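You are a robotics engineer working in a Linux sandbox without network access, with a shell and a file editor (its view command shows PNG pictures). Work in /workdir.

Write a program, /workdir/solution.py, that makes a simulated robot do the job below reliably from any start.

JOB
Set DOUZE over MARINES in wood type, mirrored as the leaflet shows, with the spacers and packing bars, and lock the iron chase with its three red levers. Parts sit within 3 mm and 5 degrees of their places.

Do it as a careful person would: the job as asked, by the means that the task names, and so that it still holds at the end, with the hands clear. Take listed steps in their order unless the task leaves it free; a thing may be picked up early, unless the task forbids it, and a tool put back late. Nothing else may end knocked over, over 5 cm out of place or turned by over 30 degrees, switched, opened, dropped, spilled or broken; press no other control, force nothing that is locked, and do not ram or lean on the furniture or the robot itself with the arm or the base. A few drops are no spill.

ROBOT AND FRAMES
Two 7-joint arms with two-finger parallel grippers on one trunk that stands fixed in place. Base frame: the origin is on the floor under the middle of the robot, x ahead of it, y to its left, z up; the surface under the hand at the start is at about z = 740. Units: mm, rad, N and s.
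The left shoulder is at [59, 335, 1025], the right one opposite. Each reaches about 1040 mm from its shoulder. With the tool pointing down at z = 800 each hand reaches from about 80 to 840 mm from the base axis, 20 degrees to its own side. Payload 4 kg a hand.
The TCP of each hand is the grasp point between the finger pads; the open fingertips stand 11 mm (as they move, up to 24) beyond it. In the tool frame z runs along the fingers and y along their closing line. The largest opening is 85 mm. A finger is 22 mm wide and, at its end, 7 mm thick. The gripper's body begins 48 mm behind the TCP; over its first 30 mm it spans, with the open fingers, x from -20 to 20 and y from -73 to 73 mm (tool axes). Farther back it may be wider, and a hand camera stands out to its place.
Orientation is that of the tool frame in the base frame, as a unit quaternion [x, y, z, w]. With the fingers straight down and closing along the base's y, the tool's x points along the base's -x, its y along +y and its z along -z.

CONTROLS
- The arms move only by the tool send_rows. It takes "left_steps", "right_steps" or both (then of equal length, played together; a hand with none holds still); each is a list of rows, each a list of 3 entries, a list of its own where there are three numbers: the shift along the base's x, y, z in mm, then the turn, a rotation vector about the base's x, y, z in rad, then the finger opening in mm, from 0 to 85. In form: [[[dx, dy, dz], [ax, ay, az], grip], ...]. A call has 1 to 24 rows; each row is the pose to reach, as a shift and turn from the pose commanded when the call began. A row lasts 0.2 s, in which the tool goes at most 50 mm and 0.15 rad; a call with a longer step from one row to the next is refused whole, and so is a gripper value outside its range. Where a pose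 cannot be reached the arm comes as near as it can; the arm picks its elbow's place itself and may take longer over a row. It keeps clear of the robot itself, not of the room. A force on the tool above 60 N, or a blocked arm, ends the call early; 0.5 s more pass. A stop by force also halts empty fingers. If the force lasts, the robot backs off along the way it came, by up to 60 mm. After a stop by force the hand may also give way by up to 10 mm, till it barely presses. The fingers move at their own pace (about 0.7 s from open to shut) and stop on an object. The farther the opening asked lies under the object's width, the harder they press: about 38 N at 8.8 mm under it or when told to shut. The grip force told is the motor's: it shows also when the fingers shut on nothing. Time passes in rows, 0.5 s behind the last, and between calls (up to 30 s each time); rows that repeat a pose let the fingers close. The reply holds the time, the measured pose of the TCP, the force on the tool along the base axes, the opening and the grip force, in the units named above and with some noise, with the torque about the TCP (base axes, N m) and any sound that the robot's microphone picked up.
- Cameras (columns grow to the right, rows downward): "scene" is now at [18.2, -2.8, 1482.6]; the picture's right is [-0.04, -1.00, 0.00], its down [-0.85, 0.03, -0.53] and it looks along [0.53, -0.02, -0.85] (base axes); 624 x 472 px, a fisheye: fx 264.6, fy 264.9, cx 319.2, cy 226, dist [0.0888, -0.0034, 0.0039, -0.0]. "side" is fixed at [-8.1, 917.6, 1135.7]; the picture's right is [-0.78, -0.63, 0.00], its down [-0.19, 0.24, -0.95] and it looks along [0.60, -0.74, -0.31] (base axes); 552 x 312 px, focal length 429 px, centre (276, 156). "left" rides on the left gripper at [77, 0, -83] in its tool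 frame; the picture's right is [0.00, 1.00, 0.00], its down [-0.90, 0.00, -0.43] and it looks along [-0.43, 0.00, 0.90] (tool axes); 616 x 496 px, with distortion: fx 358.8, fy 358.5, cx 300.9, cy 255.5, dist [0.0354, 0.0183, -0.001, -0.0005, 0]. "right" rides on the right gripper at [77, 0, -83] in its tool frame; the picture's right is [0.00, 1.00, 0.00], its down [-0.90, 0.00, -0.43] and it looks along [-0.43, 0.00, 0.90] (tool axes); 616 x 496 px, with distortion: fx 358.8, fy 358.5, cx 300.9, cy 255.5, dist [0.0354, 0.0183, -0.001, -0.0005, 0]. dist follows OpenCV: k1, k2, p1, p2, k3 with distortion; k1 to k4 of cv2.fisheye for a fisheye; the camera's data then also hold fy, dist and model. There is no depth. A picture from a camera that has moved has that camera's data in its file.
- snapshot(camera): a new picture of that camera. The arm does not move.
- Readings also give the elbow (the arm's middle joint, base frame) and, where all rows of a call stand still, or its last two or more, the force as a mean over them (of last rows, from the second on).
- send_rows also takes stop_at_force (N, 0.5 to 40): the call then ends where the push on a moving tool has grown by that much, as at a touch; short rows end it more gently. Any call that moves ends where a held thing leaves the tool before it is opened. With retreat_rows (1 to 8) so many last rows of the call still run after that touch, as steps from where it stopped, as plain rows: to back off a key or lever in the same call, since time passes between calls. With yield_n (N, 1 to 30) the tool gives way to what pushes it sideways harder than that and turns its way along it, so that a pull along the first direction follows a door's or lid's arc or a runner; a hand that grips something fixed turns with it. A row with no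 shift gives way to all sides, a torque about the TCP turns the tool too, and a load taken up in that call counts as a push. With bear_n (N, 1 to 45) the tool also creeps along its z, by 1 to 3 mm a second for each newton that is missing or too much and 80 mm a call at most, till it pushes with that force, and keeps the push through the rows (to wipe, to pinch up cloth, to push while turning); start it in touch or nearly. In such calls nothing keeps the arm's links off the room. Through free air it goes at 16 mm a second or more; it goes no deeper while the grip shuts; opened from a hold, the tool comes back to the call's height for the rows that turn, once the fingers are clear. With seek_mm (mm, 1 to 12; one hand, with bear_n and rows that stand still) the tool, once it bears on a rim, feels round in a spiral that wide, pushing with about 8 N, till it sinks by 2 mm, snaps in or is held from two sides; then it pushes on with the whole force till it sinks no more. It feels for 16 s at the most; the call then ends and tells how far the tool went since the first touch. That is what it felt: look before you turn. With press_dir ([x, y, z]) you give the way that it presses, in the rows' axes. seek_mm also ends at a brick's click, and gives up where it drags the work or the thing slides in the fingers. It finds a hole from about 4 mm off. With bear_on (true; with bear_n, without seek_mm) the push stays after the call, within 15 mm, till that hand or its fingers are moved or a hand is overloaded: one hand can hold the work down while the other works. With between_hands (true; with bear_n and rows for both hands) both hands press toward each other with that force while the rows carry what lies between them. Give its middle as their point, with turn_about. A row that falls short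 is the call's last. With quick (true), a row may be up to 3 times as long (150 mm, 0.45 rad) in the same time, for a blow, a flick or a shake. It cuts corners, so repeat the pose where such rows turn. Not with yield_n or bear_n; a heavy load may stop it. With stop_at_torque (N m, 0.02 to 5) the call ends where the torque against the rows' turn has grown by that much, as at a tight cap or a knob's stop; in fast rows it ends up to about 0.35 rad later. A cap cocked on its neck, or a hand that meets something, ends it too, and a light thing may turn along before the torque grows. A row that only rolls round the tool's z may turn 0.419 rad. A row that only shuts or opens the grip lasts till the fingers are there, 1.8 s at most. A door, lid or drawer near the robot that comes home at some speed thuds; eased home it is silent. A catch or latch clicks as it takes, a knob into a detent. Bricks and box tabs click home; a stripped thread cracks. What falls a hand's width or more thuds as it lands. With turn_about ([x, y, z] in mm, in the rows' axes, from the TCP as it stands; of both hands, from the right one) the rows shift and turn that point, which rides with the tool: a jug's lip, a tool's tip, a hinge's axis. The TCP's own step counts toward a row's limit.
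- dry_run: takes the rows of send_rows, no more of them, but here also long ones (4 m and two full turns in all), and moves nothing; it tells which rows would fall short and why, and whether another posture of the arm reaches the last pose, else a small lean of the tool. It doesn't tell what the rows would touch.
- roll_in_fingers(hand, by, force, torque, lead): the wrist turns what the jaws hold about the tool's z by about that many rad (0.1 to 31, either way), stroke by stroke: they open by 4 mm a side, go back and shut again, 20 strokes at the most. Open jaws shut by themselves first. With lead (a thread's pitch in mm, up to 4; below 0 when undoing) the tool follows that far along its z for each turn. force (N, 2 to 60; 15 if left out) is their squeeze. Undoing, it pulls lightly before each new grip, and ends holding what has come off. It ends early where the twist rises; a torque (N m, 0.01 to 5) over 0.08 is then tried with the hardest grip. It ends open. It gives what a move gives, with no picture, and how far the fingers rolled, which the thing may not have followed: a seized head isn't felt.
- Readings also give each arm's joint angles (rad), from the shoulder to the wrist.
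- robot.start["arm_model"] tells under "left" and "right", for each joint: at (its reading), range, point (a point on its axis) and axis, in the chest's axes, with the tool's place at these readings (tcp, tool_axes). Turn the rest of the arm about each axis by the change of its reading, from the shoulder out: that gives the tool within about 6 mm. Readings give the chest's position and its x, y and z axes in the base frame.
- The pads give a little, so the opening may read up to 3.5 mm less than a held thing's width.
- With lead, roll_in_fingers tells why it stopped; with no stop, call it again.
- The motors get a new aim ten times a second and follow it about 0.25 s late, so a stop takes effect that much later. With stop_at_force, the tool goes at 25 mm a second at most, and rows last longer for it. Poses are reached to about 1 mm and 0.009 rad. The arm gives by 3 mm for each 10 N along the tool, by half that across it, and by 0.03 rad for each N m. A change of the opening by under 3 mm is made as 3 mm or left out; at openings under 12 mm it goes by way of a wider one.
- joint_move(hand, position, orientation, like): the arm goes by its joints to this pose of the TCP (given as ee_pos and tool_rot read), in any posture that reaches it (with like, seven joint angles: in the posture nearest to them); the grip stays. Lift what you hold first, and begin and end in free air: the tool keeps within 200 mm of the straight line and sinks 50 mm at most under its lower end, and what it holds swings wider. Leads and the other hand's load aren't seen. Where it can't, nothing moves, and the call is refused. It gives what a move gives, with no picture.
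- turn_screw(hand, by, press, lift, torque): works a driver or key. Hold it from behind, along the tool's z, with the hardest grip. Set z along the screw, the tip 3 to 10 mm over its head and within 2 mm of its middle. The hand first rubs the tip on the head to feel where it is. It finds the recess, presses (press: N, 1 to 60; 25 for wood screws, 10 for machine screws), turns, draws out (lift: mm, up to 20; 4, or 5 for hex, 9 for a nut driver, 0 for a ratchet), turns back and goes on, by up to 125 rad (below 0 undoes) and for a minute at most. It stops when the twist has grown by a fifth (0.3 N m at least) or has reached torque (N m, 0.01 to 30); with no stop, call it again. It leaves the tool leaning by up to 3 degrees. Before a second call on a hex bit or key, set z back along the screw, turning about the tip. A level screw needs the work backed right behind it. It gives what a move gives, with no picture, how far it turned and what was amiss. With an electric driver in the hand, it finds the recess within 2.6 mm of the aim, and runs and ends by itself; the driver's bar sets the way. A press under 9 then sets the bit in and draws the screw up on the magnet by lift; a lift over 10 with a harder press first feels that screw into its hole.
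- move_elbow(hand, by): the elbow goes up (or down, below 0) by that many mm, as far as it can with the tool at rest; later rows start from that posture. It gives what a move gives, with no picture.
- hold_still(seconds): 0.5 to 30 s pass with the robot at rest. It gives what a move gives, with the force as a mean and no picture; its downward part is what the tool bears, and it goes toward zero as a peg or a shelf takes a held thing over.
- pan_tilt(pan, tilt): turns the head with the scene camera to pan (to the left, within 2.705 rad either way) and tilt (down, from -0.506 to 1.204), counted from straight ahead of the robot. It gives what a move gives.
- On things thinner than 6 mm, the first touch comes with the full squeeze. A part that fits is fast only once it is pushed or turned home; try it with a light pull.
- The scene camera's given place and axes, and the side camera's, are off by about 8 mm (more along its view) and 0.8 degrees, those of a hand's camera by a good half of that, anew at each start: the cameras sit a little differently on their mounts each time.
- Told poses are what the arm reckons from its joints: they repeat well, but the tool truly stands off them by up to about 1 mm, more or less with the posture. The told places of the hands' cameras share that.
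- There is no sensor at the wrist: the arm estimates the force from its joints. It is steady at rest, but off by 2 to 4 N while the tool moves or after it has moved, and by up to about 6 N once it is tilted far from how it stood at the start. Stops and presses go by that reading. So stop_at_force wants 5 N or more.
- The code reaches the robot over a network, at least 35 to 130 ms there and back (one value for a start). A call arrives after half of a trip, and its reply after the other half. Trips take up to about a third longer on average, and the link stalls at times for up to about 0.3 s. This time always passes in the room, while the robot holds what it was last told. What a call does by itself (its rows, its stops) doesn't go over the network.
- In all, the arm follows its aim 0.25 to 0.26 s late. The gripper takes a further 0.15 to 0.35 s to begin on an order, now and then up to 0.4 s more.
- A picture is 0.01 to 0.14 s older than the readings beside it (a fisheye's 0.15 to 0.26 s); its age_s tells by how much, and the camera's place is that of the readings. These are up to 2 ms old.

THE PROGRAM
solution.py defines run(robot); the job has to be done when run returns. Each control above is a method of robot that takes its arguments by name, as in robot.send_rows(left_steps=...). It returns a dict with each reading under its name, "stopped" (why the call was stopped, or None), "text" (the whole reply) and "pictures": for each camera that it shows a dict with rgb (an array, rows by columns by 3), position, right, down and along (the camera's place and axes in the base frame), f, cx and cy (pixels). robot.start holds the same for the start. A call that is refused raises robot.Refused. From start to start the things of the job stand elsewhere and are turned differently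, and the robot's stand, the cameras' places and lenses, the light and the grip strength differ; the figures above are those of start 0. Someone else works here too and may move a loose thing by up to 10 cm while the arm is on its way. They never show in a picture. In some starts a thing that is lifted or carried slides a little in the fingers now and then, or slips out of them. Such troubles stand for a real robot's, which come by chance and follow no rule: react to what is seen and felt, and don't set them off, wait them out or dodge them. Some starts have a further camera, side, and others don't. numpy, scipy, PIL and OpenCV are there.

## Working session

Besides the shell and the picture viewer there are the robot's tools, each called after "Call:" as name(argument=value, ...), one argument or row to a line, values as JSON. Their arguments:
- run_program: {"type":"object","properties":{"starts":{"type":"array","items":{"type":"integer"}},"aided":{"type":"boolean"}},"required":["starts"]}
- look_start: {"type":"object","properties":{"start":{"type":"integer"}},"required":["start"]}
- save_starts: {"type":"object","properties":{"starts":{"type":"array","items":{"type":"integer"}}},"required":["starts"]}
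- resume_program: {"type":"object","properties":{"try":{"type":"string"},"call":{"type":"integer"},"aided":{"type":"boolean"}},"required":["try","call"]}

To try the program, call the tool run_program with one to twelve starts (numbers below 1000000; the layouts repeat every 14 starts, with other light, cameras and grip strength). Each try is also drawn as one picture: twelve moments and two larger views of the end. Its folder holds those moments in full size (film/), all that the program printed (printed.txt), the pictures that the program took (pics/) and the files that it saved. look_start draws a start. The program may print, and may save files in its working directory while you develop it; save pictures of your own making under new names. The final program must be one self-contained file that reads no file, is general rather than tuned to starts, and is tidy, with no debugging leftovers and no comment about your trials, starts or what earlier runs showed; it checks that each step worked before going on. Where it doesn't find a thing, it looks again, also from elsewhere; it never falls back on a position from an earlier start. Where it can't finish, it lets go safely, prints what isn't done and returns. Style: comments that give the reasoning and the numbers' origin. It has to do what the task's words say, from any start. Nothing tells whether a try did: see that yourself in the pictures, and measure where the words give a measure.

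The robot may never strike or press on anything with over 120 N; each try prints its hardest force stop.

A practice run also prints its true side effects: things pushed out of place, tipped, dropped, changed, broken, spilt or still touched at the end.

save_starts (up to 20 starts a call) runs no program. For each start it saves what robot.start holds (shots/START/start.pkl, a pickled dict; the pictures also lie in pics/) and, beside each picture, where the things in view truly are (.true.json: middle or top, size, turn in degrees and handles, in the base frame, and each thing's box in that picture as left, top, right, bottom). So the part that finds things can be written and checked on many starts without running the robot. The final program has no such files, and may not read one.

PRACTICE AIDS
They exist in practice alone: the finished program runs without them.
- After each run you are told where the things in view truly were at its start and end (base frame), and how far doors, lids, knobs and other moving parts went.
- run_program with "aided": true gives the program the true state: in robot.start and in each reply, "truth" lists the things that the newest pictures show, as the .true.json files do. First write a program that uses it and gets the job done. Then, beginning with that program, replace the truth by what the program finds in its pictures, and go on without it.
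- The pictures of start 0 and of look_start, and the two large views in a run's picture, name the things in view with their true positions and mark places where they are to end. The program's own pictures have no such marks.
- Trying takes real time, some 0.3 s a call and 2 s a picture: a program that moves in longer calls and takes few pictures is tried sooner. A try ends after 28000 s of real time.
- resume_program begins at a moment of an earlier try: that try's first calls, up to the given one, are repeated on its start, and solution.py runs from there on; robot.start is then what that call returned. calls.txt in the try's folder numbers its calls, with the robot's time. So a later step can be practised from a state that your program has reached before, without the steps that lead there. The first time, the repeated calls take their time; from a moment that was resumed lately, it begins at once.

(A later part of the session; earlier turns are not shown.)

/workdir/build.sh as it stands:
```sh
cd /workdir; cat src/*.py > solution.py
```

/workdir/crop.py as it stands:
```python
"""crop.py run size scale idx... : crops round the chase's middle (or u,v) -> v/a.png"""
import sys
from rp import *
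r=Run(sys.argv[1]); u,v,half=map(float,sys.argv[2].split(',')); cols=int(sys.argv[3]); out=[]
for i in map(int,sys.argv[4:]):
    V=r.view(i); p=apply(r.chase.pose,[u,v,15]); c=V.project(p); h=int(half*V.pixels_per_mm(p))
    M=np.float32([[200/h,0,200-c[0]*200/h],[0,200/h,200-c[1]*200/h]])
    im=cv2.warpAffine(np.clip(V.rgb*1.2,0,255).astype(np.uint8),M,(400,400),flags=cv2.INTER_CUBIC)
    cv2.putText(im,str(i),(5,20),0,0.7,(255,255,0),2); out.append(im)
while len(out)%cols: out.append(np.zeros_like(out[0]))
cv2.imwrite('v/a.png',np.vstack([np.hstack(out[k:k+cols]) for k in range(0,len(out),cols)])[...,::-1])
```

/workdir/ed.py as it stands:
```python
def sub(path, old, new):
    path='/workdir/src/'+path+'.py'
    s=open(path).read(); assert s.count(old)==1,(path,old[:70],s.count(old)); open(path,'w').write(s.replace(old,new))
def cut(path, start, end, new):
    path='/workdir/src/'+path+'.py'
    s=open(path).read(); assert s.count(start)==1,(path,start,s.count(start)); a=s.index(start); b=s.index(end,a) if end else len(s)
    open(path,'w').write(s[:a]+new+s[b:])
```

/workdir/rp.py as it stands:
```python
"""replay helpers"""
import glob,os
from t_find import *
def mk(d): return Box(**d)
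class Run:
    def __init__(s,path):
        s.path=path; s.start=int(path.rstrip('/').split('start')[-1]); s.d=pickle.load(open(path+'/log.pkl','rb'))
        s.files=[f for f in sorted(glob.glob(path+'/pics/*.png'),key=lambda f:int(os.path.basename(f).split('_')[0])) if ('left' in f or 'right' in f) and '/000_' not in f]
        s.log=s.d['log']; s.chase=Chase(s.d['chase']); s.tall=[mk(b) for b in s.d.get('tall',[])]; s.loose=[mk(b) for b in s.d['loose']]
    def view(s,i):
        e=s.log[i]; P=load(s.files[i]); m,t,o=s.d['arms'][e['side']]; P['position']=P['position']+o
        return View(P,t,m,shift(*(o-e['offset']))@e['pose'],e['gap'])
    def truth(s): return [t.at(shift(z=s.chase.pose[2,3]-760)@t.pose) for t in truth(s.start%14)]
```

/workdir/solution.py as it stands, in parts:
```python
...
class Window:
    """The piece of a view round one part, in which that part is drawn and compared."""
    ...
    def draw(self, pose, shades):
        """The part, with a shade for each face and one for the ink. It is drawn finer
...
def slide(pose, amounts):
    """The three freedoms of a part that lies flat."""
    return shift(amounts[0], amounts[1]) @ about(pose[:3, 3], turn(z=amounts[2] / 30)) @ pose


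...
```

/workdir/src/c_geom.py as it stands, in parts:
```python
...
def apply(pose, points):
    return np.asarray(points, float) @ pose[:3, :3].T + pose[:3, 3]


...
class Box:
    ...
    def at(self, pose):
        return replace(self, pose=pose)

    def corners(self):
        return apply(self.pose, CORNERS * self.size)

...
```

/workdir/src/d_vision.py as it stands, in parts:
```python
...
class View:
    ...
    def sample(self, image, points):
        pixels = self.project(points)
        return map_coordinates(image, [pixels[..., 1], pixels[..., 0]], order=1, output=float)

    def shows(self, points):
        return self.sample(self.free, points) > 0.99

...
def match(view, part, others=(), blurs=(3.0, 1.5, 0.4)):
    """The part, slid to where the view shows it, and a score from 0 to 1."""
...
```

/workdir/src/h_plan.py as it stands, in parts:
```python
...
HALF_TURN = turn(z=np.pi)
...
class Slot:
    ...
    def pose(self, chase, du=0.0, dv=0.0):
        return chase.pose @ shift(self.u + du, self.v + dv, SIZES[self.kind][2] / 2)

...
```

Call:
run_program(
  starts=[2,3,4,5],
)

```text
start 2: the program ran to its end; ended at 990 s after 445 calls; force stops 0; side effects: forme quoin2 is still touched; picture: runs/012_start2/film.png
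truly, at the start (base frame, mm): blank spacer middle [348.0, -206.0, 748.0], turned -101.0 degrees; letter d block middle [489.0, -200.0, 752.0], turned -43.0 degrees; letter o block middle [749.0, 313.0, 752.0], turned -96.0 degrees; letter u block middle [750.0, -245.0, 752.0], turned -109.0 degrees; letter z block middle [647.0, -391.0, 752.0], turned -143.0 degrees; letter e block middle [632.0, -297.0, 752.0], turned 31.0 degrees; blank spacer middle [576.0, -438.0, 748.0], turned 42.0 degrees; letter m block middle [648.0, 330.0, 752.0], turned -53.0 degrees; letter a block middle [410.0, 105.0, 752.0], turned -104.0 degrees; letter r block middle [474.0, 191.0, 752.0], turned -89.0 degrees; letter i block middle [495.0, -59.0, 752.0], turned 28.0 degrees; letter n block middle [483.0, -401.0, 752.0], turned -32.0 degrees; letter e block middle [913.0, -270.0, 752.0], turned -77.0 degrees; letter s block middle [574.0, 398.0, 752.0], turned 119.0 degrees; thin spacing strip middle [774.0, 390.0, 748.0], turned 177.0 degrees; short packing bar middle [422.0, 19.0, 748.0], turned -9.0 degrees
truly, at the end (base frame, mm): blank spacer middle [686.0, 22.0, 768.0], turned -90.0 degrees; letter d block middle [686.0, -105.0, 772.0], turned -90.0 degrees; letter o block middle [686.0, -77.0, 772.0], turned -90.0 degrees; letter u block middle [686.0, -49.0, 772.0], turned -90.0 degrees; letter z block middle [686.0, -24.0, 772.0], turned -90.0 degrees; letter e block middle [686.0, -1.0, 772.0], turned -90.0 degrees; blank spacer middle [686.0, -131.0, 768.0], turned -90.0 degrees; letter m block middle [641.0, -127.0, 772.0], turned -90.0 degrees; letter a block middle [641.0, -95.0, 772.0], turned -90.0 degrees; letter r block middle [642.0, -67.0, 772.0], turned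 -90.0 degrees; letter i block middle [642.0, -47.0, 772.0], turned -90.0 degrees; letter n block middle [641.0, -26.0, 772.0], turned 90.0 degrees; letter e block middle [642.0, -1.0, 772.0], turned -90.0 degrees; letter s block middle [642.0, 23.0, 772.0], turned -90.0 degrees; thin spacing strip middle [664.0, -54.0, 768.0], turned 90.0 degrees; short packing bar middle [663.0, 41.0, 768.0], turned 179.0 degrees
FAILED Refused('row 1 steps farther than a row can; nothing moved')

start 3: the program ran to its end; ended at 1107 s after 494 calls; force stops 0; side effects: forme quoin2 is still touched; picture: runs/012_start3/film.png
truly, at the start (base frame, mm): blank spacer middle [386.0, -337.0, 748.0], turned 153.0 degrees; letter d block middle [407.0, -59.0, 752.0], turned 62.0 degrees; letter o block middle [326.0, 250.0, 752.0], turned -149.0 degrees; letter u block middle [591.0, -377.0, 752.0], turned 62.0 degrees; letter z block middle [456.0, -390.0, 752.0], turned 136.0 degrees; letter e block middle [563.0, -306.0, 752.0], turned -128.0 degrees; blank spacer middle [317.0, -432.0, 748.0], turned -121.0 degrees; letter m block middle [671.0, 197.0, 752.0], turned 97.0 degrees; letter a block middle [755.0, -13.0, 752.0], turned 174.0 degrees; letter r block middle [675.0, 285.0, 752.0], turned 61.0 degrees; letter i block middle [418.0, 18.0, 752.0], turned -61.0 degrees; letter n block middle [366.0, -198.0, 752.0], turned -144.0 degrees; letter e block middle [632.0, -438.0, 752.0], turned 48.0 degrees; letter s block middle [408.0, 455.0, 752.0], turned -148.0 degrees; thin spacing strip middle [554.0, 376.0, 748.0], turned 23.0 degrees; short packing bar middle [753.0, 235.0, 748.0], turned 59.0 degrees
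truly, at the end (base frame, mm): blank spacer middle [636.0, -131.0, 768.0], turned 90.0 degrees; letter d block middle [636.0, -105.0, 772.0], turned -90.0 degrees; letter o block middle [636.0, -77.0, 772.0], turned -90.0 degrees; letter u block middle [636.0, -49.0, 772.0], turned -90.0 degrees; letter z block middle [636.0, -24.0, 772.0], turned -90.0 degrees; letter e block middle [592.0, -1.0, 772.0], turned -90.0 degrees; blank spacer middle [636.0, 22.0, 768.0], turned 90.0 degrees; letter m block middle [592.0, -127.0, 772.0], turned -90.0 degrees; letter a block middle [591.0, -95.0, 772.0], turned -90.0 degrees; letter r block middle [592.0, -67.0, 772.0], turned -90.0 degrees; letter i block middle [591.0, -47.0, 772.0], turned 90.0 degrees; letter n block middle [590.0, -26.0, 772.0], turned 90.0 degrees; letter e block middle [636.0, -1.0, 772.0], turned -90.0 degrees; letter s block middle [592.0, 23.0, 772.0], turned -90.0 degrees; thin spacing strip middle [614.0, -54.0, 768.0], turned -90.0 degrees; short packing bar middle [614.0, 42.0, 768.0], turned -180.0 degrees
FAILED Refused('row 1 steps farther than a row can; nothing moved')

start 4: the program ran to its end; ended at 1153 s after 534 calls; force stops 0; side effects: none; picture: runs/012_start4/film.png
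truly, at the start (base frame, mm): blank spacer middle [450.0, 3.0, 748.0], turned -17.0 degrees; letter d block middle [703.0, -246.0, 752.0], turned 162.0 degrees; letter o block middle [401.0, 65.0, 752.0], turned -70.0 degrees; letter u block middle [524.0, -470.0, 752.0], turned -114.0 degrees; letter z block middle [386.0, -84.0, 752.0], turned 111.0 degrees; letter e block middle [402.0, -11.0, 752.0], turned 13.0 degrees; blank spacer middle [587.0, -221.0, 748.0], turned 93.0 degrees; letter m block middle [454.0, 429.0, 752.0], turned 121.0 degrees; letter a block middle [559.0, 308.0, 752.0], turned -48.0 degrees; letter r block middle [624.0, 405.0, 752.0], turned 176.0 degrees; letter i block middle [413.0, 133.0, 752.0], turned -3.0 degrees; letter n block middle [808.0, -327.0, 752.0], turned 79.0 degrees; letter e block middle [590.0, -420.0, 752.0], turned -24.0 degrees; letter s block middle [423.0, 254.0, 752.0], turned -152.0 degrees; thin spacing strip middle [662.0, 458.0, 748.0], turned -5.0 degrees; short packing bar middle [734.0, 271.0, 748.0], turned -79.0 degrees
truly, at the end (base frame, mm): blank spacer middle [636.0, 23.0, 768.0], turned 90.0 degrees; letter d block middle [636.0, -105.0, 772.0], turned -90.0 degrees; letter o block middle [636.0, -77.0, 772.0], turned -90.0 degrees; letter u block middle [636.0, -50.0, 772.0], turned -90.0 degrees; letter z block middle [636.0, -24.0, 772.0], turned -90.0 degrees; letter e block middle [592.0, -1.0, 772.0], turned -90.0 degrees; blank spacer middle [636.0, -131.0, 768.0], turned 90.0 degrees; letter m block middle [591.0, -127.0, 772.0], turned -90.0 degrees; letter a block middle [591.0, -95.0, 772.0], turned -90.0 degrees; letter r block middle [591.0, -67.0, 772.0], turned -90.0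 degrees; letter i block middle [591.0, -47.0, 772.0], turned 90.0 degrees; letter n block middle [592.0, -26.0, 772.0], turned -90.0 degrees; letter e block middle [636.0, -1.0, 772.0], turned -90.0 degrees; letter s block middle [592.0, 23.0, 772.0], turned -90.0 degrees; thin spacing strip middle [614.0, -54.0, 768.0], turned -90.0 degrees; short packing bar middle [614.0, 44.0, 768.0], turned 0.0 degrees
FAILED Stuck('the forme cannot be brought home')

start 5: the program ran to its end; ended at 1165 s after 447 calls; force stops 0; side effects: none; picture: runs/012_start5/film.png
truly, at the start (base frame, mm): blank spacer middle [727.0, -328.0, 748.0], turned -25.0 degrees; letter d block middle [306.0, -190.0, 752.0], turned 101.0 degrees; letter o block middle [620.0, 164.0, 752.0], turned 91.0 degrees; letter u block middle [607.0, -463.0, 752.0], turned 0.0 degrees; letter z block middle [351.0, -246.0, 752.0], turned 90.0 degrees; letter e block middle [457.0, -13.0, 752.0], turned -157.0 degrees; blank spacer middle [668.0, -228.0, 748.0], turned 117.0 degrees; letter m block middle [702.0, 405.0, 752.0], turned 33.0 degrees; letter a block middle [382.0, 16.0, 752.0], turned -174.0 degrees; letter r block middle [802.0, 261.0, 752.0], turned 124.0 degrees; letter i block middle [526.0, 346.0, 752.0], turned -4.0 degrees; letter n block middle [791.0, -392.0, 752.0], turned 86.0 degrees; letter e block middle [428.0, -374.0, 752.0], turned -154.0 degrees; letter s block middle [478.0, 152.0, 752.0], turned -54.0 degrees; thin spacing strip middle [713.0, 275.0, 748.0], turned -76.0 degrees; short packing bar middle [482.0, 479.0, 748.0], turned 164.0 degrees
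truly, at the end (base frame, mm): blank spacer middle [636.0, -131.0, 768.0], turned -90.0 degrees; letter d block middle [636.0, -105.0, 772.0], turned -90.0 degrees; letter o block middle [636.0, -77.0, 772.0], turned 90.0 degrees; letter u block middle [636.0, -49.0, 772.0], turned -90.0 degrees; letter z block middle [636.0, -24.0, 772.0], turned 90.0 degrees; letter e block middle [592.0, -1.0, 772.0], turned -90.0 degrees; blank spacer middle [636.0, 23.0, 768.0], turned -90.0 degrees; letter m block middle [592.0, -127.0, 772.0], turned -90.0 degrees; letter a block middle [591.0, -95.0, 772.0], turned -90.0 degrees; letter r block middle [591.0, -67.0, 772.0], turned -90.0 degrees; letter i block middle [591.0, -47.0, 772.0], turned 90.0 degrees; letter n block middle [590.0, -26.0, 772.0], turned -90.0 degrees; letter e block middle [636.0, -1.0, 772.0], turned -90.0 degrees; letter s block middle [592.0, 23.0, 772.0], turned -90.0 degrees; thin spacing strip middle [614.0, -54.0, 768.0], turned -90.0 degrees; short packing bar middle [482.0, 479.0, 748.0], turned 164.0 degrees
FAILED Stuck('the spacer cannot be brought home')
```

```bash
cd /workdir; for s in 2 3 4 5; do echo "=== $s"; grep -n "SETBACK\|REPLY\|lever\|END\|inspect" runs/012_start$s/notes.txt | cut -c1-170 | head -24; done; grep proof runs/012_start2/notes.txt | cut -c1-700
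```

```text
=== 2
317:  lever 0 left 60.0 59.02 [2.9 1.5 0.2] None #84 c437
318:  lever 0 left 90.0 89.46 [2.5 3.3 1.2] None #84 c438
319:  lever 0 left 105.0 105.4 [4.  2.2 1.6] None #84 c439
320:  lever 0 left 113.0 112.64 [2.9 3.1 1.1] None #84 c440
321:  lever 0 left 120.0 117.93 [2.7 3.2 1.8] None #84 c441
322:  lever 0 left 126.0 118.59 [4.8 7.7 0.1] None #84 c442
323:  lever 0 left 132.0 119.12 [ 9.8 15.8  1.5] None #84 c443
324:  lever 0 left 138.0 120.31 [13.  25.6  2.7] None #84 c444
345:END real 744.23 cpu 71.15 #84 c445
=== 3
261:    REPLY stopped in row 8 (left hand): the held thing left the tool; the commanded pose is now the measured one | [] #84 c452
262:SETBACK stopped in row 8 (left hand): the held thing left the tool; the commanded pose is now the measured one #84 c452
339:  lever 0 left 60.0 55.48 [ 4.5 -1.2 -3.6] None #90 c486
340:  lever 0 left 90.0 87.58 [ 4.1  1.3 -1.9] None #90 c487
341:  lever 0 left 105.0 103.2 [ 6.4  3.3 -2.4] None #90 c488
342:  lever 0 left 113.0 112.31 [ 4.9  7.4 -1.6] None #90 c489
343:  lever 0 left 120.0 116.76 [ 4.9  8.7 -3.1] None #90 c490
344:  lever 0 left 126.0 117.62 [ 8.3 13.9 -0.7] None #90 c491
345:  lever 0 left 132.0 118.48 [12.  21.8  0. ] None #90 c492
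346:  lever 0 left 138.0 119.54 [18.1 29.4 -1.4] None #90 c493
367:END real 868.0 cpu 101.22 #90 c494
=== 4
31:SETBACK the fingers did not close on the O #31 c111
295:SETBACK the spacer does not go home #101 c480
333:SETBACK the spacer does not go home #104 c488
371:SETBACK the spacer does not go home #107 c496
409:SETBACK the spacer does not go home #110 c504
447:SETBACK the spacer does not go home #113 c512
485:SETBACK the spacer does not go home #116 c520
523:SETBACK the spacer does not go home #119 c528
534:END real 923.89 cpu 136.49 #121 c534
=== 5
250:SETBACK the spacer is not seen where it was #77 c403
252:SETBACK no way to take the spacer #78 c407
282:SETBACK no way to take the spacer #80 c413
312:SETBACK no way to take the spacer #82 c419
342:SETBACK no way to take the spacer #84 c425
372:SETBACK no way to take the spacer #86 c431
402:SETBACK no way to take the spacer #88 c437
432:SETBACK no way to take the spacer #90 c443
441:END real 1223.97 cpu 465.2 #91 c447
```

```bash
cd /workdir && sed -n 27,36p runs/012_start4/notes.txt | cut -c1-150; echo ...; sed -n 268,296p runs/012_start4/notes.txt | grep -v refit | cut -c1-110; echo; sed -n 257,268p runs/012_start3/notes.txt | cut -c1-150; echo; sed -n 246,253p runs/012_start5/notes.txt | cut -c1-250; OMP_NUM_THREADS=1 python3 crop.py runs/012_start4 110,55,125 1 101; cp v/a.png v/b1.png;  OMP_NUM_THREADS=1 python3 crop.py runs/012_start5 110,55,125 2 77 78; cp v/a.png v/b2.png; python3 -c "
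import cv2,numpy as np
cv2.imwrite('v/a.png',np.hstack([cv2.imread('v/b1.png'),cv2.imread('v/b2.png')]))"
```

```text
== 2 O 227.7 #30 c105
  refit O 0.99 [-0.08 -1.3 ] -0.09 #31 c107
  carry right direct 0.56 50 [119.35   0.     0.  ] [295.22   0.     0.  ] #31 c107
  gripped right 36 23.5 [ 0.58  0.24 -0.03] #31 c110
SETBACK the fingers did not close on the O #31 c111
A 559.9 307.9 132 @313 | C 510.9 238.6 94 @307 | E 590.6 -420.9 155 @296 | E 402.3 -12.3 -167 @277 | I 412.9 132.8 -2 @186 | M 454.0 429.7 -59 @277 | 
  refit spacer 0.98 [-0.19 -0.37] 0.05 #33 c117
  off spacer [-0.37  0.19] 0.05 #33 c117
  refit D 0.98 [-0.09  0.62] 0.19 #33 c117
  off D [0.62 0.09] 0.19 #33 c117
...
  off U [ 0.37 -0.52] 0.98 #101 c480
  off Z [ 0.61 -0.55] 0.57 #101 c480
  off E [ 0.55 -0.45] 0.28 #101 c480
  off spacer [5.08 0.03] -0.73 #101 c480
  off strip [ 0.85 -0.17] -0.2 #101 c480
  off M [-0.53  0.32] 0.3 #101 c480
  off A [-0.18  0.55] 0.29 #101 c480
  off R [0.08 0.69] 0.63 #101 c480
  off I [-0.18  0.71] -0.28 #101 c480
  off N [-0.41  0.09] -0.27 #101 c480
  off E [0.2  0.11] -0.54 #101 c480
  off S [ 1.41 -0.11] 0.32 #101 c480
  off long bar [0.33 3.32] 0.08 #101 c480
  off short bar [4.21 0.21] 0.23 #101 c480
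SETBACK the spacer does not go home #101 c480
C 509.7 238.3 94 @196 | P 580.3 238.5 90 @211 | spacer 636.2 25.3 -91 @267 | wood 180.3 -230.4 90 @294 #102 c4

  off long bar [-0.17  2.66] -0.15 #83 c445
  refit short bar 0.99 [0.55 0.32] 0.05 #84 c448
  carry left direct 0.76 26 [69.99  0.    0.  ] [30.61  0.    0.  ] #84 c448
  gripped left 12 12.0 [-0.43  0.34 -0.64] #84 c451
    REPLY stopped in row 8 (left hand): the held thing left the tool; the commanded pose is now the measured one | [] #84 c452
SETBACK stopped in row 8 (left hand): the held thing left the tool; the commanded pose is now the measured one #84 c452
C 509.9 238.5 94 @321 | P 577.7 239.3 90 @304 | short bar 719.6 220.6 172 @256 #85 c456
  refit spacer 0.99 [0.26 0.08] 0.25 #86 c459
  off spacer [ 0.08 -0.26] 0.25 #86 c459
  refit D 0.98 [ 0.84 -0.32] 1.23 #86 c459
  off D [-0.32 -0.84] 1.23 #86 c459
  refit O 0.98 [ 0.81 -0.28] 0.87 #86 c459

  off Z [0.58 0.25] -0.42 #77 c403
  refit E 0.97 [0.01 0.01] -0.06 #77 c403
  off E [0.72 0.11] -0.51 #77 c403
  refit spacer 0.81 [-0.71 -0.04] -0.08 #77 c403
SETBACK the spacer is not seen where it was #77 c403
C 509.8 239.2 94 @276 | P 580.1 239.1 89 @278 | long bar 525.4 -283.4 71 @281 | short bar 482.1 479.3 -106 @275 | spacer 637.9 18.2 -178 @256 #78 c407
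SETBACK no way to take the spacer #78 c407
C 509.8 239.2 94 @276 | P 580.1 239.1 89 @278 | long bar 525.4 -283.4 71 @281 | short bar 482.1 479.3 -106 @275 | spacer 638.0 18.0 -180 @257 #79 c411
```

View /workdir/v/a.png

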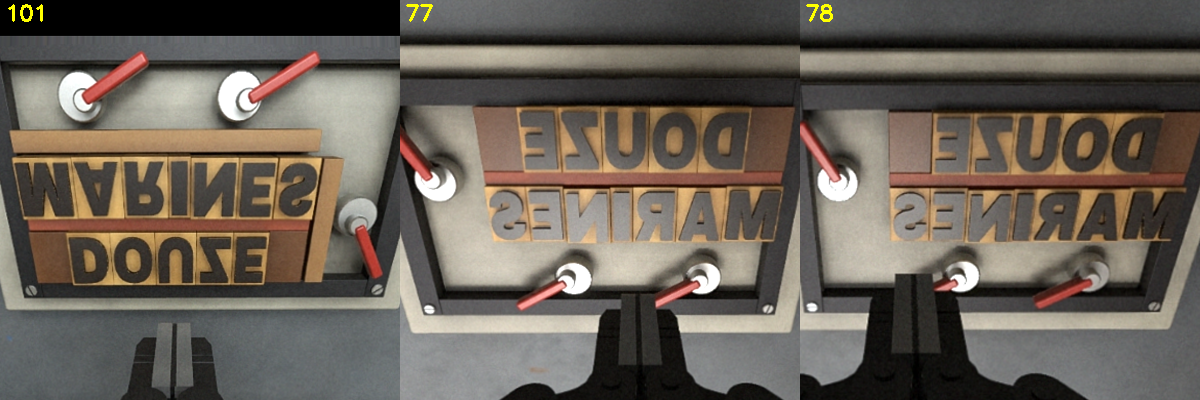

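```bash
cd /workdir && cat src/b_glyphs.py | cut -c1-330 | grep -n "N\b\|Z\b\|\"S\"\|S=\|\"I\"\|\"O\"" | head -12; cat > t_sense.py <<'EOF'
import sys
from rp import *
for path in sys.argv[1:]:
    r=Run(path); T=[t for t in r.truth() if t.kind in 'NZSOI']; res={t.kind:[] for t in T}
    for i,e in enumerate(r.log):
        V=None
        eye=e['told'][:3,3]
        for t in T:
            d=np.linalg.norm(eye-t.centre)
            if d>300: continue
            V=V or r.view(i)
            if not V.shows(t.corners()).all(): continue
            a,sa=match(V,t,(),(1.5,0.4))
            if sa<0.9: continue
            b,sb=match(V,a.at(a.pose@HALF_TURN),(),(0.4,))
            res[t.kind].append(f"{(sa-sb)*1000:.0f}@{d:.0f}")
    print(path,' | '.join(k+': '+' '.join(v) for k,v in res.items()))
EOF
OMP_NUM_THREADS=1 python3 t_sense.py runs/012_start{2,3,4,5} runs/009_start1
```

```text
13:    "I": "-47,-152 48,-151 47,155 -44,154",
16:    "N": "-119,-155 -52,-155 47,-17 53,-155 121,-154 123,153 57,156 -42,21 -49,155 -118,156",
17:    "O": "34,-153 69,-138 94,-115 113,-85 123,-33 122,36 109,88 80,128 58,143 25,154 -26,153 "
25:    "S": "21,-155 52,-143 80,-121 95,-91 94,-56 35,-52 29,-57 24,-73 4,-83 -14,-79 -24,-65 "
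31:    "Z": "-91,-158 93,-156 94,-126 4,77 95,84 96,154 -97,156 -101,130 -11,-77 -94,-85",
runs/012_start2 O: -2@270 -2@207 | Z: 13@185 3@199 | I: 11@273 3@289 -2@268 7@252 1@268 14@250 -8@201 | N: 0@269 -11@201 | S: 8@212 15@203
runs/012_start3 O: -4@267 2@199 | Z: 5@262 10@186 1@200 | I: -5@293 2@297 -9@198 2@186 -12@202 | N: -4@283 -2@286 -2@200 | S: 16@269 9@202
runs/012_start4 O: -0@289 -1@275 -3@275 -1@275 -0@199 | Z: 1@275 -2@273 7@199 | I: 10@269 7@269 10@255 2@279 -5@280 -5@188 -3@246 -7@274 -8@202 -11@217 -6@201 | N: 5@263 -1@269 7@208 | S: 14@264 10@268 10@202
runs/012_start5 O: 0@251 2@242 1@240 -1@255 -0@293 2@272 -4@199 | Z: -3@264 8@188 -6@199 | I: -4@202 | N: 7@268 6@207 | S: 16@270 15@255 7@277 16@262 10@240 9@202
runs/009_start1 O: 1@287 -1@205 | Z: 7@271 8@293 7@190 | I: -8@260 -3@223 -7@202 | N: 3@282 4@238 -4@199 | S: 12@269
```

```bash
cd /workdir && tail -8 src/b_glyphs.py | cut -c1-200; cat > t_sense2.py <<'EOF'
import sys, solution
from rp import *
import solution as S
G=S.GLYPHS
old=G['Z']
pts=np.array([(115,1493),(1370,1493),(1370,1260),(569,291),(1393,291),(1393,0),(92,0),(92,233),(893,1202),(115,1202)],float)
new=[np.c_[(pts[:,0]-742.5)/1301*19.4,(746.5-pts[:,1])/1493*31.2]]
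print(np.round(new[0]*10).astype(int).tolist())
G['Z']=new
def grey_score(V,p):
    W=Window(V,p); seen=V.rgb[...,0][W.cut]
    # top face only
    def model(pose): return cv2.GaussianBlur(W.draw(pose,[0,0,0,0,0,0,1.]),(0,0),0.7)
    m=cv2.erode(np.uint8(W.draw(p.pose,[0,0,0,0,0,1.,1.])>0.99),np.ones((3,3)))>0
    pose=p.pose
    yy,xx=np.nonzero(m); xx=(xx-xx.mean())/30; yy=(yy-yy.mean())/30
    for _ in range(4):
        d=model(pose)[m]; sl=[(model(slide(pose,0.3*u))[m]-model(slide(pose,-0.3*u))[m])/0.6 for u in np.eye(3)]
        fat=(cv2.GaussianBlur(model(pose),(0,0),0.8)[m]); 
        A=np.stack(sl+[d,fat-d,d*(1-d),np.ones_like(d),xx,yy,d*xx,d*yy],1); x=np.linalg.lstsq(A,seen[m],rcond=None)[0]
        pose=slide(pose,x[:3]/x[3])
    return np.sqrt(np.mean((A@x-seen[m])**2))/abs(x[3])
for path in sys.argv[1:]:
    r=Run(path); T=[t for t in r.truth() if t.kind in 'Z']; res=[]
    for i,e in enumerate(r.log):
        eye=e['told'][:3,3]
        for t in T:
            d=np.linalg.norm(eye-t.centre)
            if d>300: continue
            V=r.view(i)
            if not V.shows(t.corners()).all(): continue
            a,sa=match(V,t,(),(1.5,0.4))
            if sa<0.9: continue
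            b,sb=match(V,a.at(a.pose@HALF_TURN),(),(0.4,))
            res.append(f"{(sa-sb)*1000:.0f}/{grey_score(V,a)*100:.1f}<{grey_score(V,b)*100:.1f}@{d:.0f}")
    print(path,' '.join(res))
EOF
OMP_NUM_THREADS=1 python3 t_sense2.py runs/012_start{2,3,4,5} runs/009_start{0,1} runs/007_start{1,9,13}
```

```text
         "-99,-37 -98,-89 -82,-125 -56,-144 -21,-156",
    "U": "110,-156 109,65 92,109 62,140 16,155 -34,153 -73,137 -95,112 -113,61 -114,-156 "
         "-43,-156 -42,40 -32,64 -19,76 1,81 24,72 38,45 39,-142 46,-157",
    "Z": "-91,-158 93,-156 94,-126 4,77 95,84 96,154 -97,156 -101,130 -11,-77 -94,-85",
}
GLYPHS = {letter: [np.array([pair.split(",") for pair in outline.split()], float) / 10
                   for outline in text.split("|")] for letter, text in FACES.items()}

[[-94, -156], [94, -156], [94, -107], [-26, 95], [97, 95], [97, 156], [-97, 156], [-97, 107], [22, -95], [-94, -95]]
runs/012_start2 5/26.6<26.6@185 5/21.7<22.5@199
runs/012_start3 1/21.0<21.6@262 3/25.8<26.0@186 4/18.5<20.2@200
runs/012_start4 1/17.5<19.3@275 2/16.4<16.9@273 4/30.1<30.6@199
runs/012_start5 4/18.6<19.1@264 5/21.4<21.5@188 -1/18.4<20.4@199
runs/009_start0 0/13.4<12.7@275 1/19.4<18.2@273 1/12.5<11.1@287 5/19.4<20.0@288 8/26.6<26.3@289 7/31.0<32.3@188 5/20.6<20.4@228 12/31.6<32.2@198
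runs/009_start1 5/18.8<17.3@271 4/18.0<16.2@293 3/15.2<15.5@190
runs/007_start1 3/21.2<22.1@286 8/18.5<18.9@284 2/16.2<15.9@279 3/21.8<22.4@190 3/18.6<17.2@205
runs/007_start9 -0/16.9<15.5@298 -2/21.0<19.8@286 3/25.5<25.5@190
runs/007_start13 3/24.8<25.8@263 0/16.7<16.0@282 8/27.2<27.9@190 6/17.7<18.4@250 2/17.8<16.4@227
```

```bash
cd /workdir && cat > t_side.py <<'EOF'
import sys
from rp import *
best={}
for path in sys.argv[1:]:
    r=Run(path); T=[t for t in r.truth() if t.kind in 'NZOE']
    for i,e in enumerate(r.log[:60]):
        eye=e['told'][:3,3]; V=None
        for t in T:
            d=np.linalg.norm(eye-t.centre)
            if d>300: continue
            V=V or r.view(i)
            if not V.shows(t.corners()).all(): continue
            for f,(ax,sg) in enumerate(((0,-1),(0,1),(1,-1),(1,1))):
                q=(eye-t.centre)@t.pose[:3,ax]*sg/d**2
                if q>best.get((t.kind,f),(0.001,))[0]:
                    a,sa=match(V,t,(),(1.5,0.4))
                    if sa<0.9: continue
                    s,z=np.meshgrid(np.linspace(-22,22,220),np.linspace(14,-14,140)); P=np.zeros(s.shape+(3,)); P[...,ax]=sg*t.size[ax]/2; P[...,1-ax]=s; P[...,2]=z
                    best[t.kind,f]=(q,np.stack([V.sample(V.rgb[...,k],apply(a.pose,P)) for k in (2,1,0)],-1))
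im=np.vstack([np.hstack([best.get((k,f),(0,np.zeros((140,220,3))))[1] for f in range(4)]) for k in 'NZOE'])
cv2.imwrite('v/a.png',np.clip(im*1.6,0,255))
EOF
OMP_NUM_THREADS=1 python3 t_side.py runs/012_start{2,3,4,5} runs/009_start{0,1}
```

```text
[ WARN:0@8.833] global loadsave.cpp:1063 imwrite_ Unsupported depth image for selected encoder is fallbacked to CV_8U.
```

View /workdir/v/a.png

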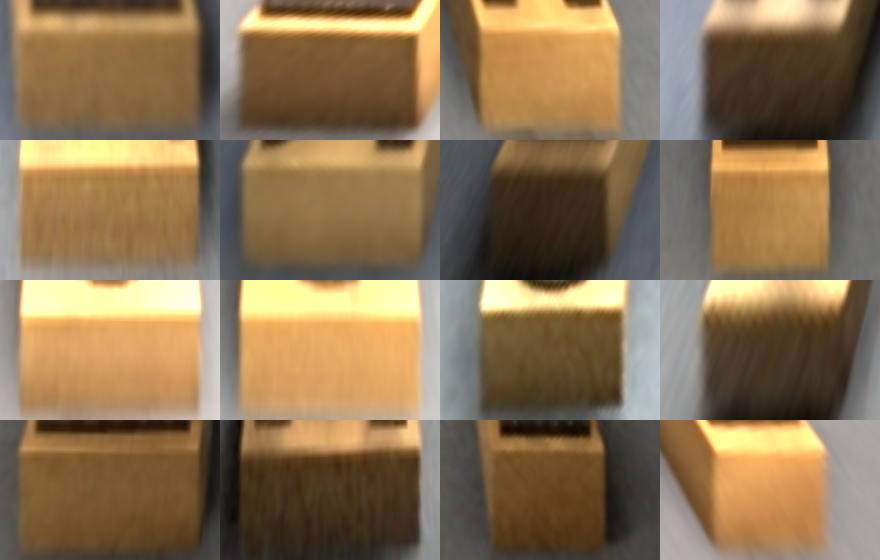

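```bash
cd /workdir && head -4 src/b_glyphs.py | cut -c1-200; python3 - <<'EOF'
from ed import *
sub('b_glyphs','"-47,-152 48,-151 47,155 -44,154"','"-47,-153 47,-153 47,153 -47,153"')
sub('b_glyphs','"-119,-155 -52,-155 47,-17 53,-155 121,-154 123,153 57,156 -42,21 -49,155 -118,156"','"-121,-155 -54,-155 45,-19 51,-155 120,-155 121,155 54,155 -45,19 -51,155 -120,155"')
sub('b_glyphs','"-91,-158 93,-156 94,-126 4,77 95,84 96,154 -97,156 -101,130 -11,-77 -94,-85"','"-93,-156 93,-156 95,-128 6,77 97,84 97,156 -97,156 -99,128 -9,-77 -93,-84"')
EOF
sh build.sh; sed -i 's/if t.kind in .NZSOI./if t.kind in "Z"/' t_sense.py; OMP_NUM_THREADS=1 python3 t_sense.py runs/012_start{2,3,4,5} runs/009_start{0,1} runs/007_start{1,9,13}
```

```text
# The letters' faces, traced from close pictures: u, v pairs in tenths of a mm from
# the block's middle. A bar sets off the outline of a counter.
FACES = {
    "A": "-43,-156 42,-156 127,156 50,157 36,115 -38,115 -53,157 -125,156 | 4,-69 12,41 -16,37",
runs/012_start2 Z: 10@185 4@199
runs/012_start3 Z: 1@262 6@186 4@200
runs/012_start4 Z: 2@275 1@273 6@199
runs/012_start5 Z: 3@264 7@188 -0@199
runs/009_start0 Z: 0@275 3@273 4@287 6@288 7@289 8@188 6@228 9@198
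runs/009_start1 Z: 6@271 3@293 4@190
runs/007_start1 Z: 4@286 -0@284 3@279 5@190 3@205
runs/007_start9 Z: 3@298 3@286 5@190
runs/007_start13 Z: 8@263 4@282 8@190 8@250 3@227
```

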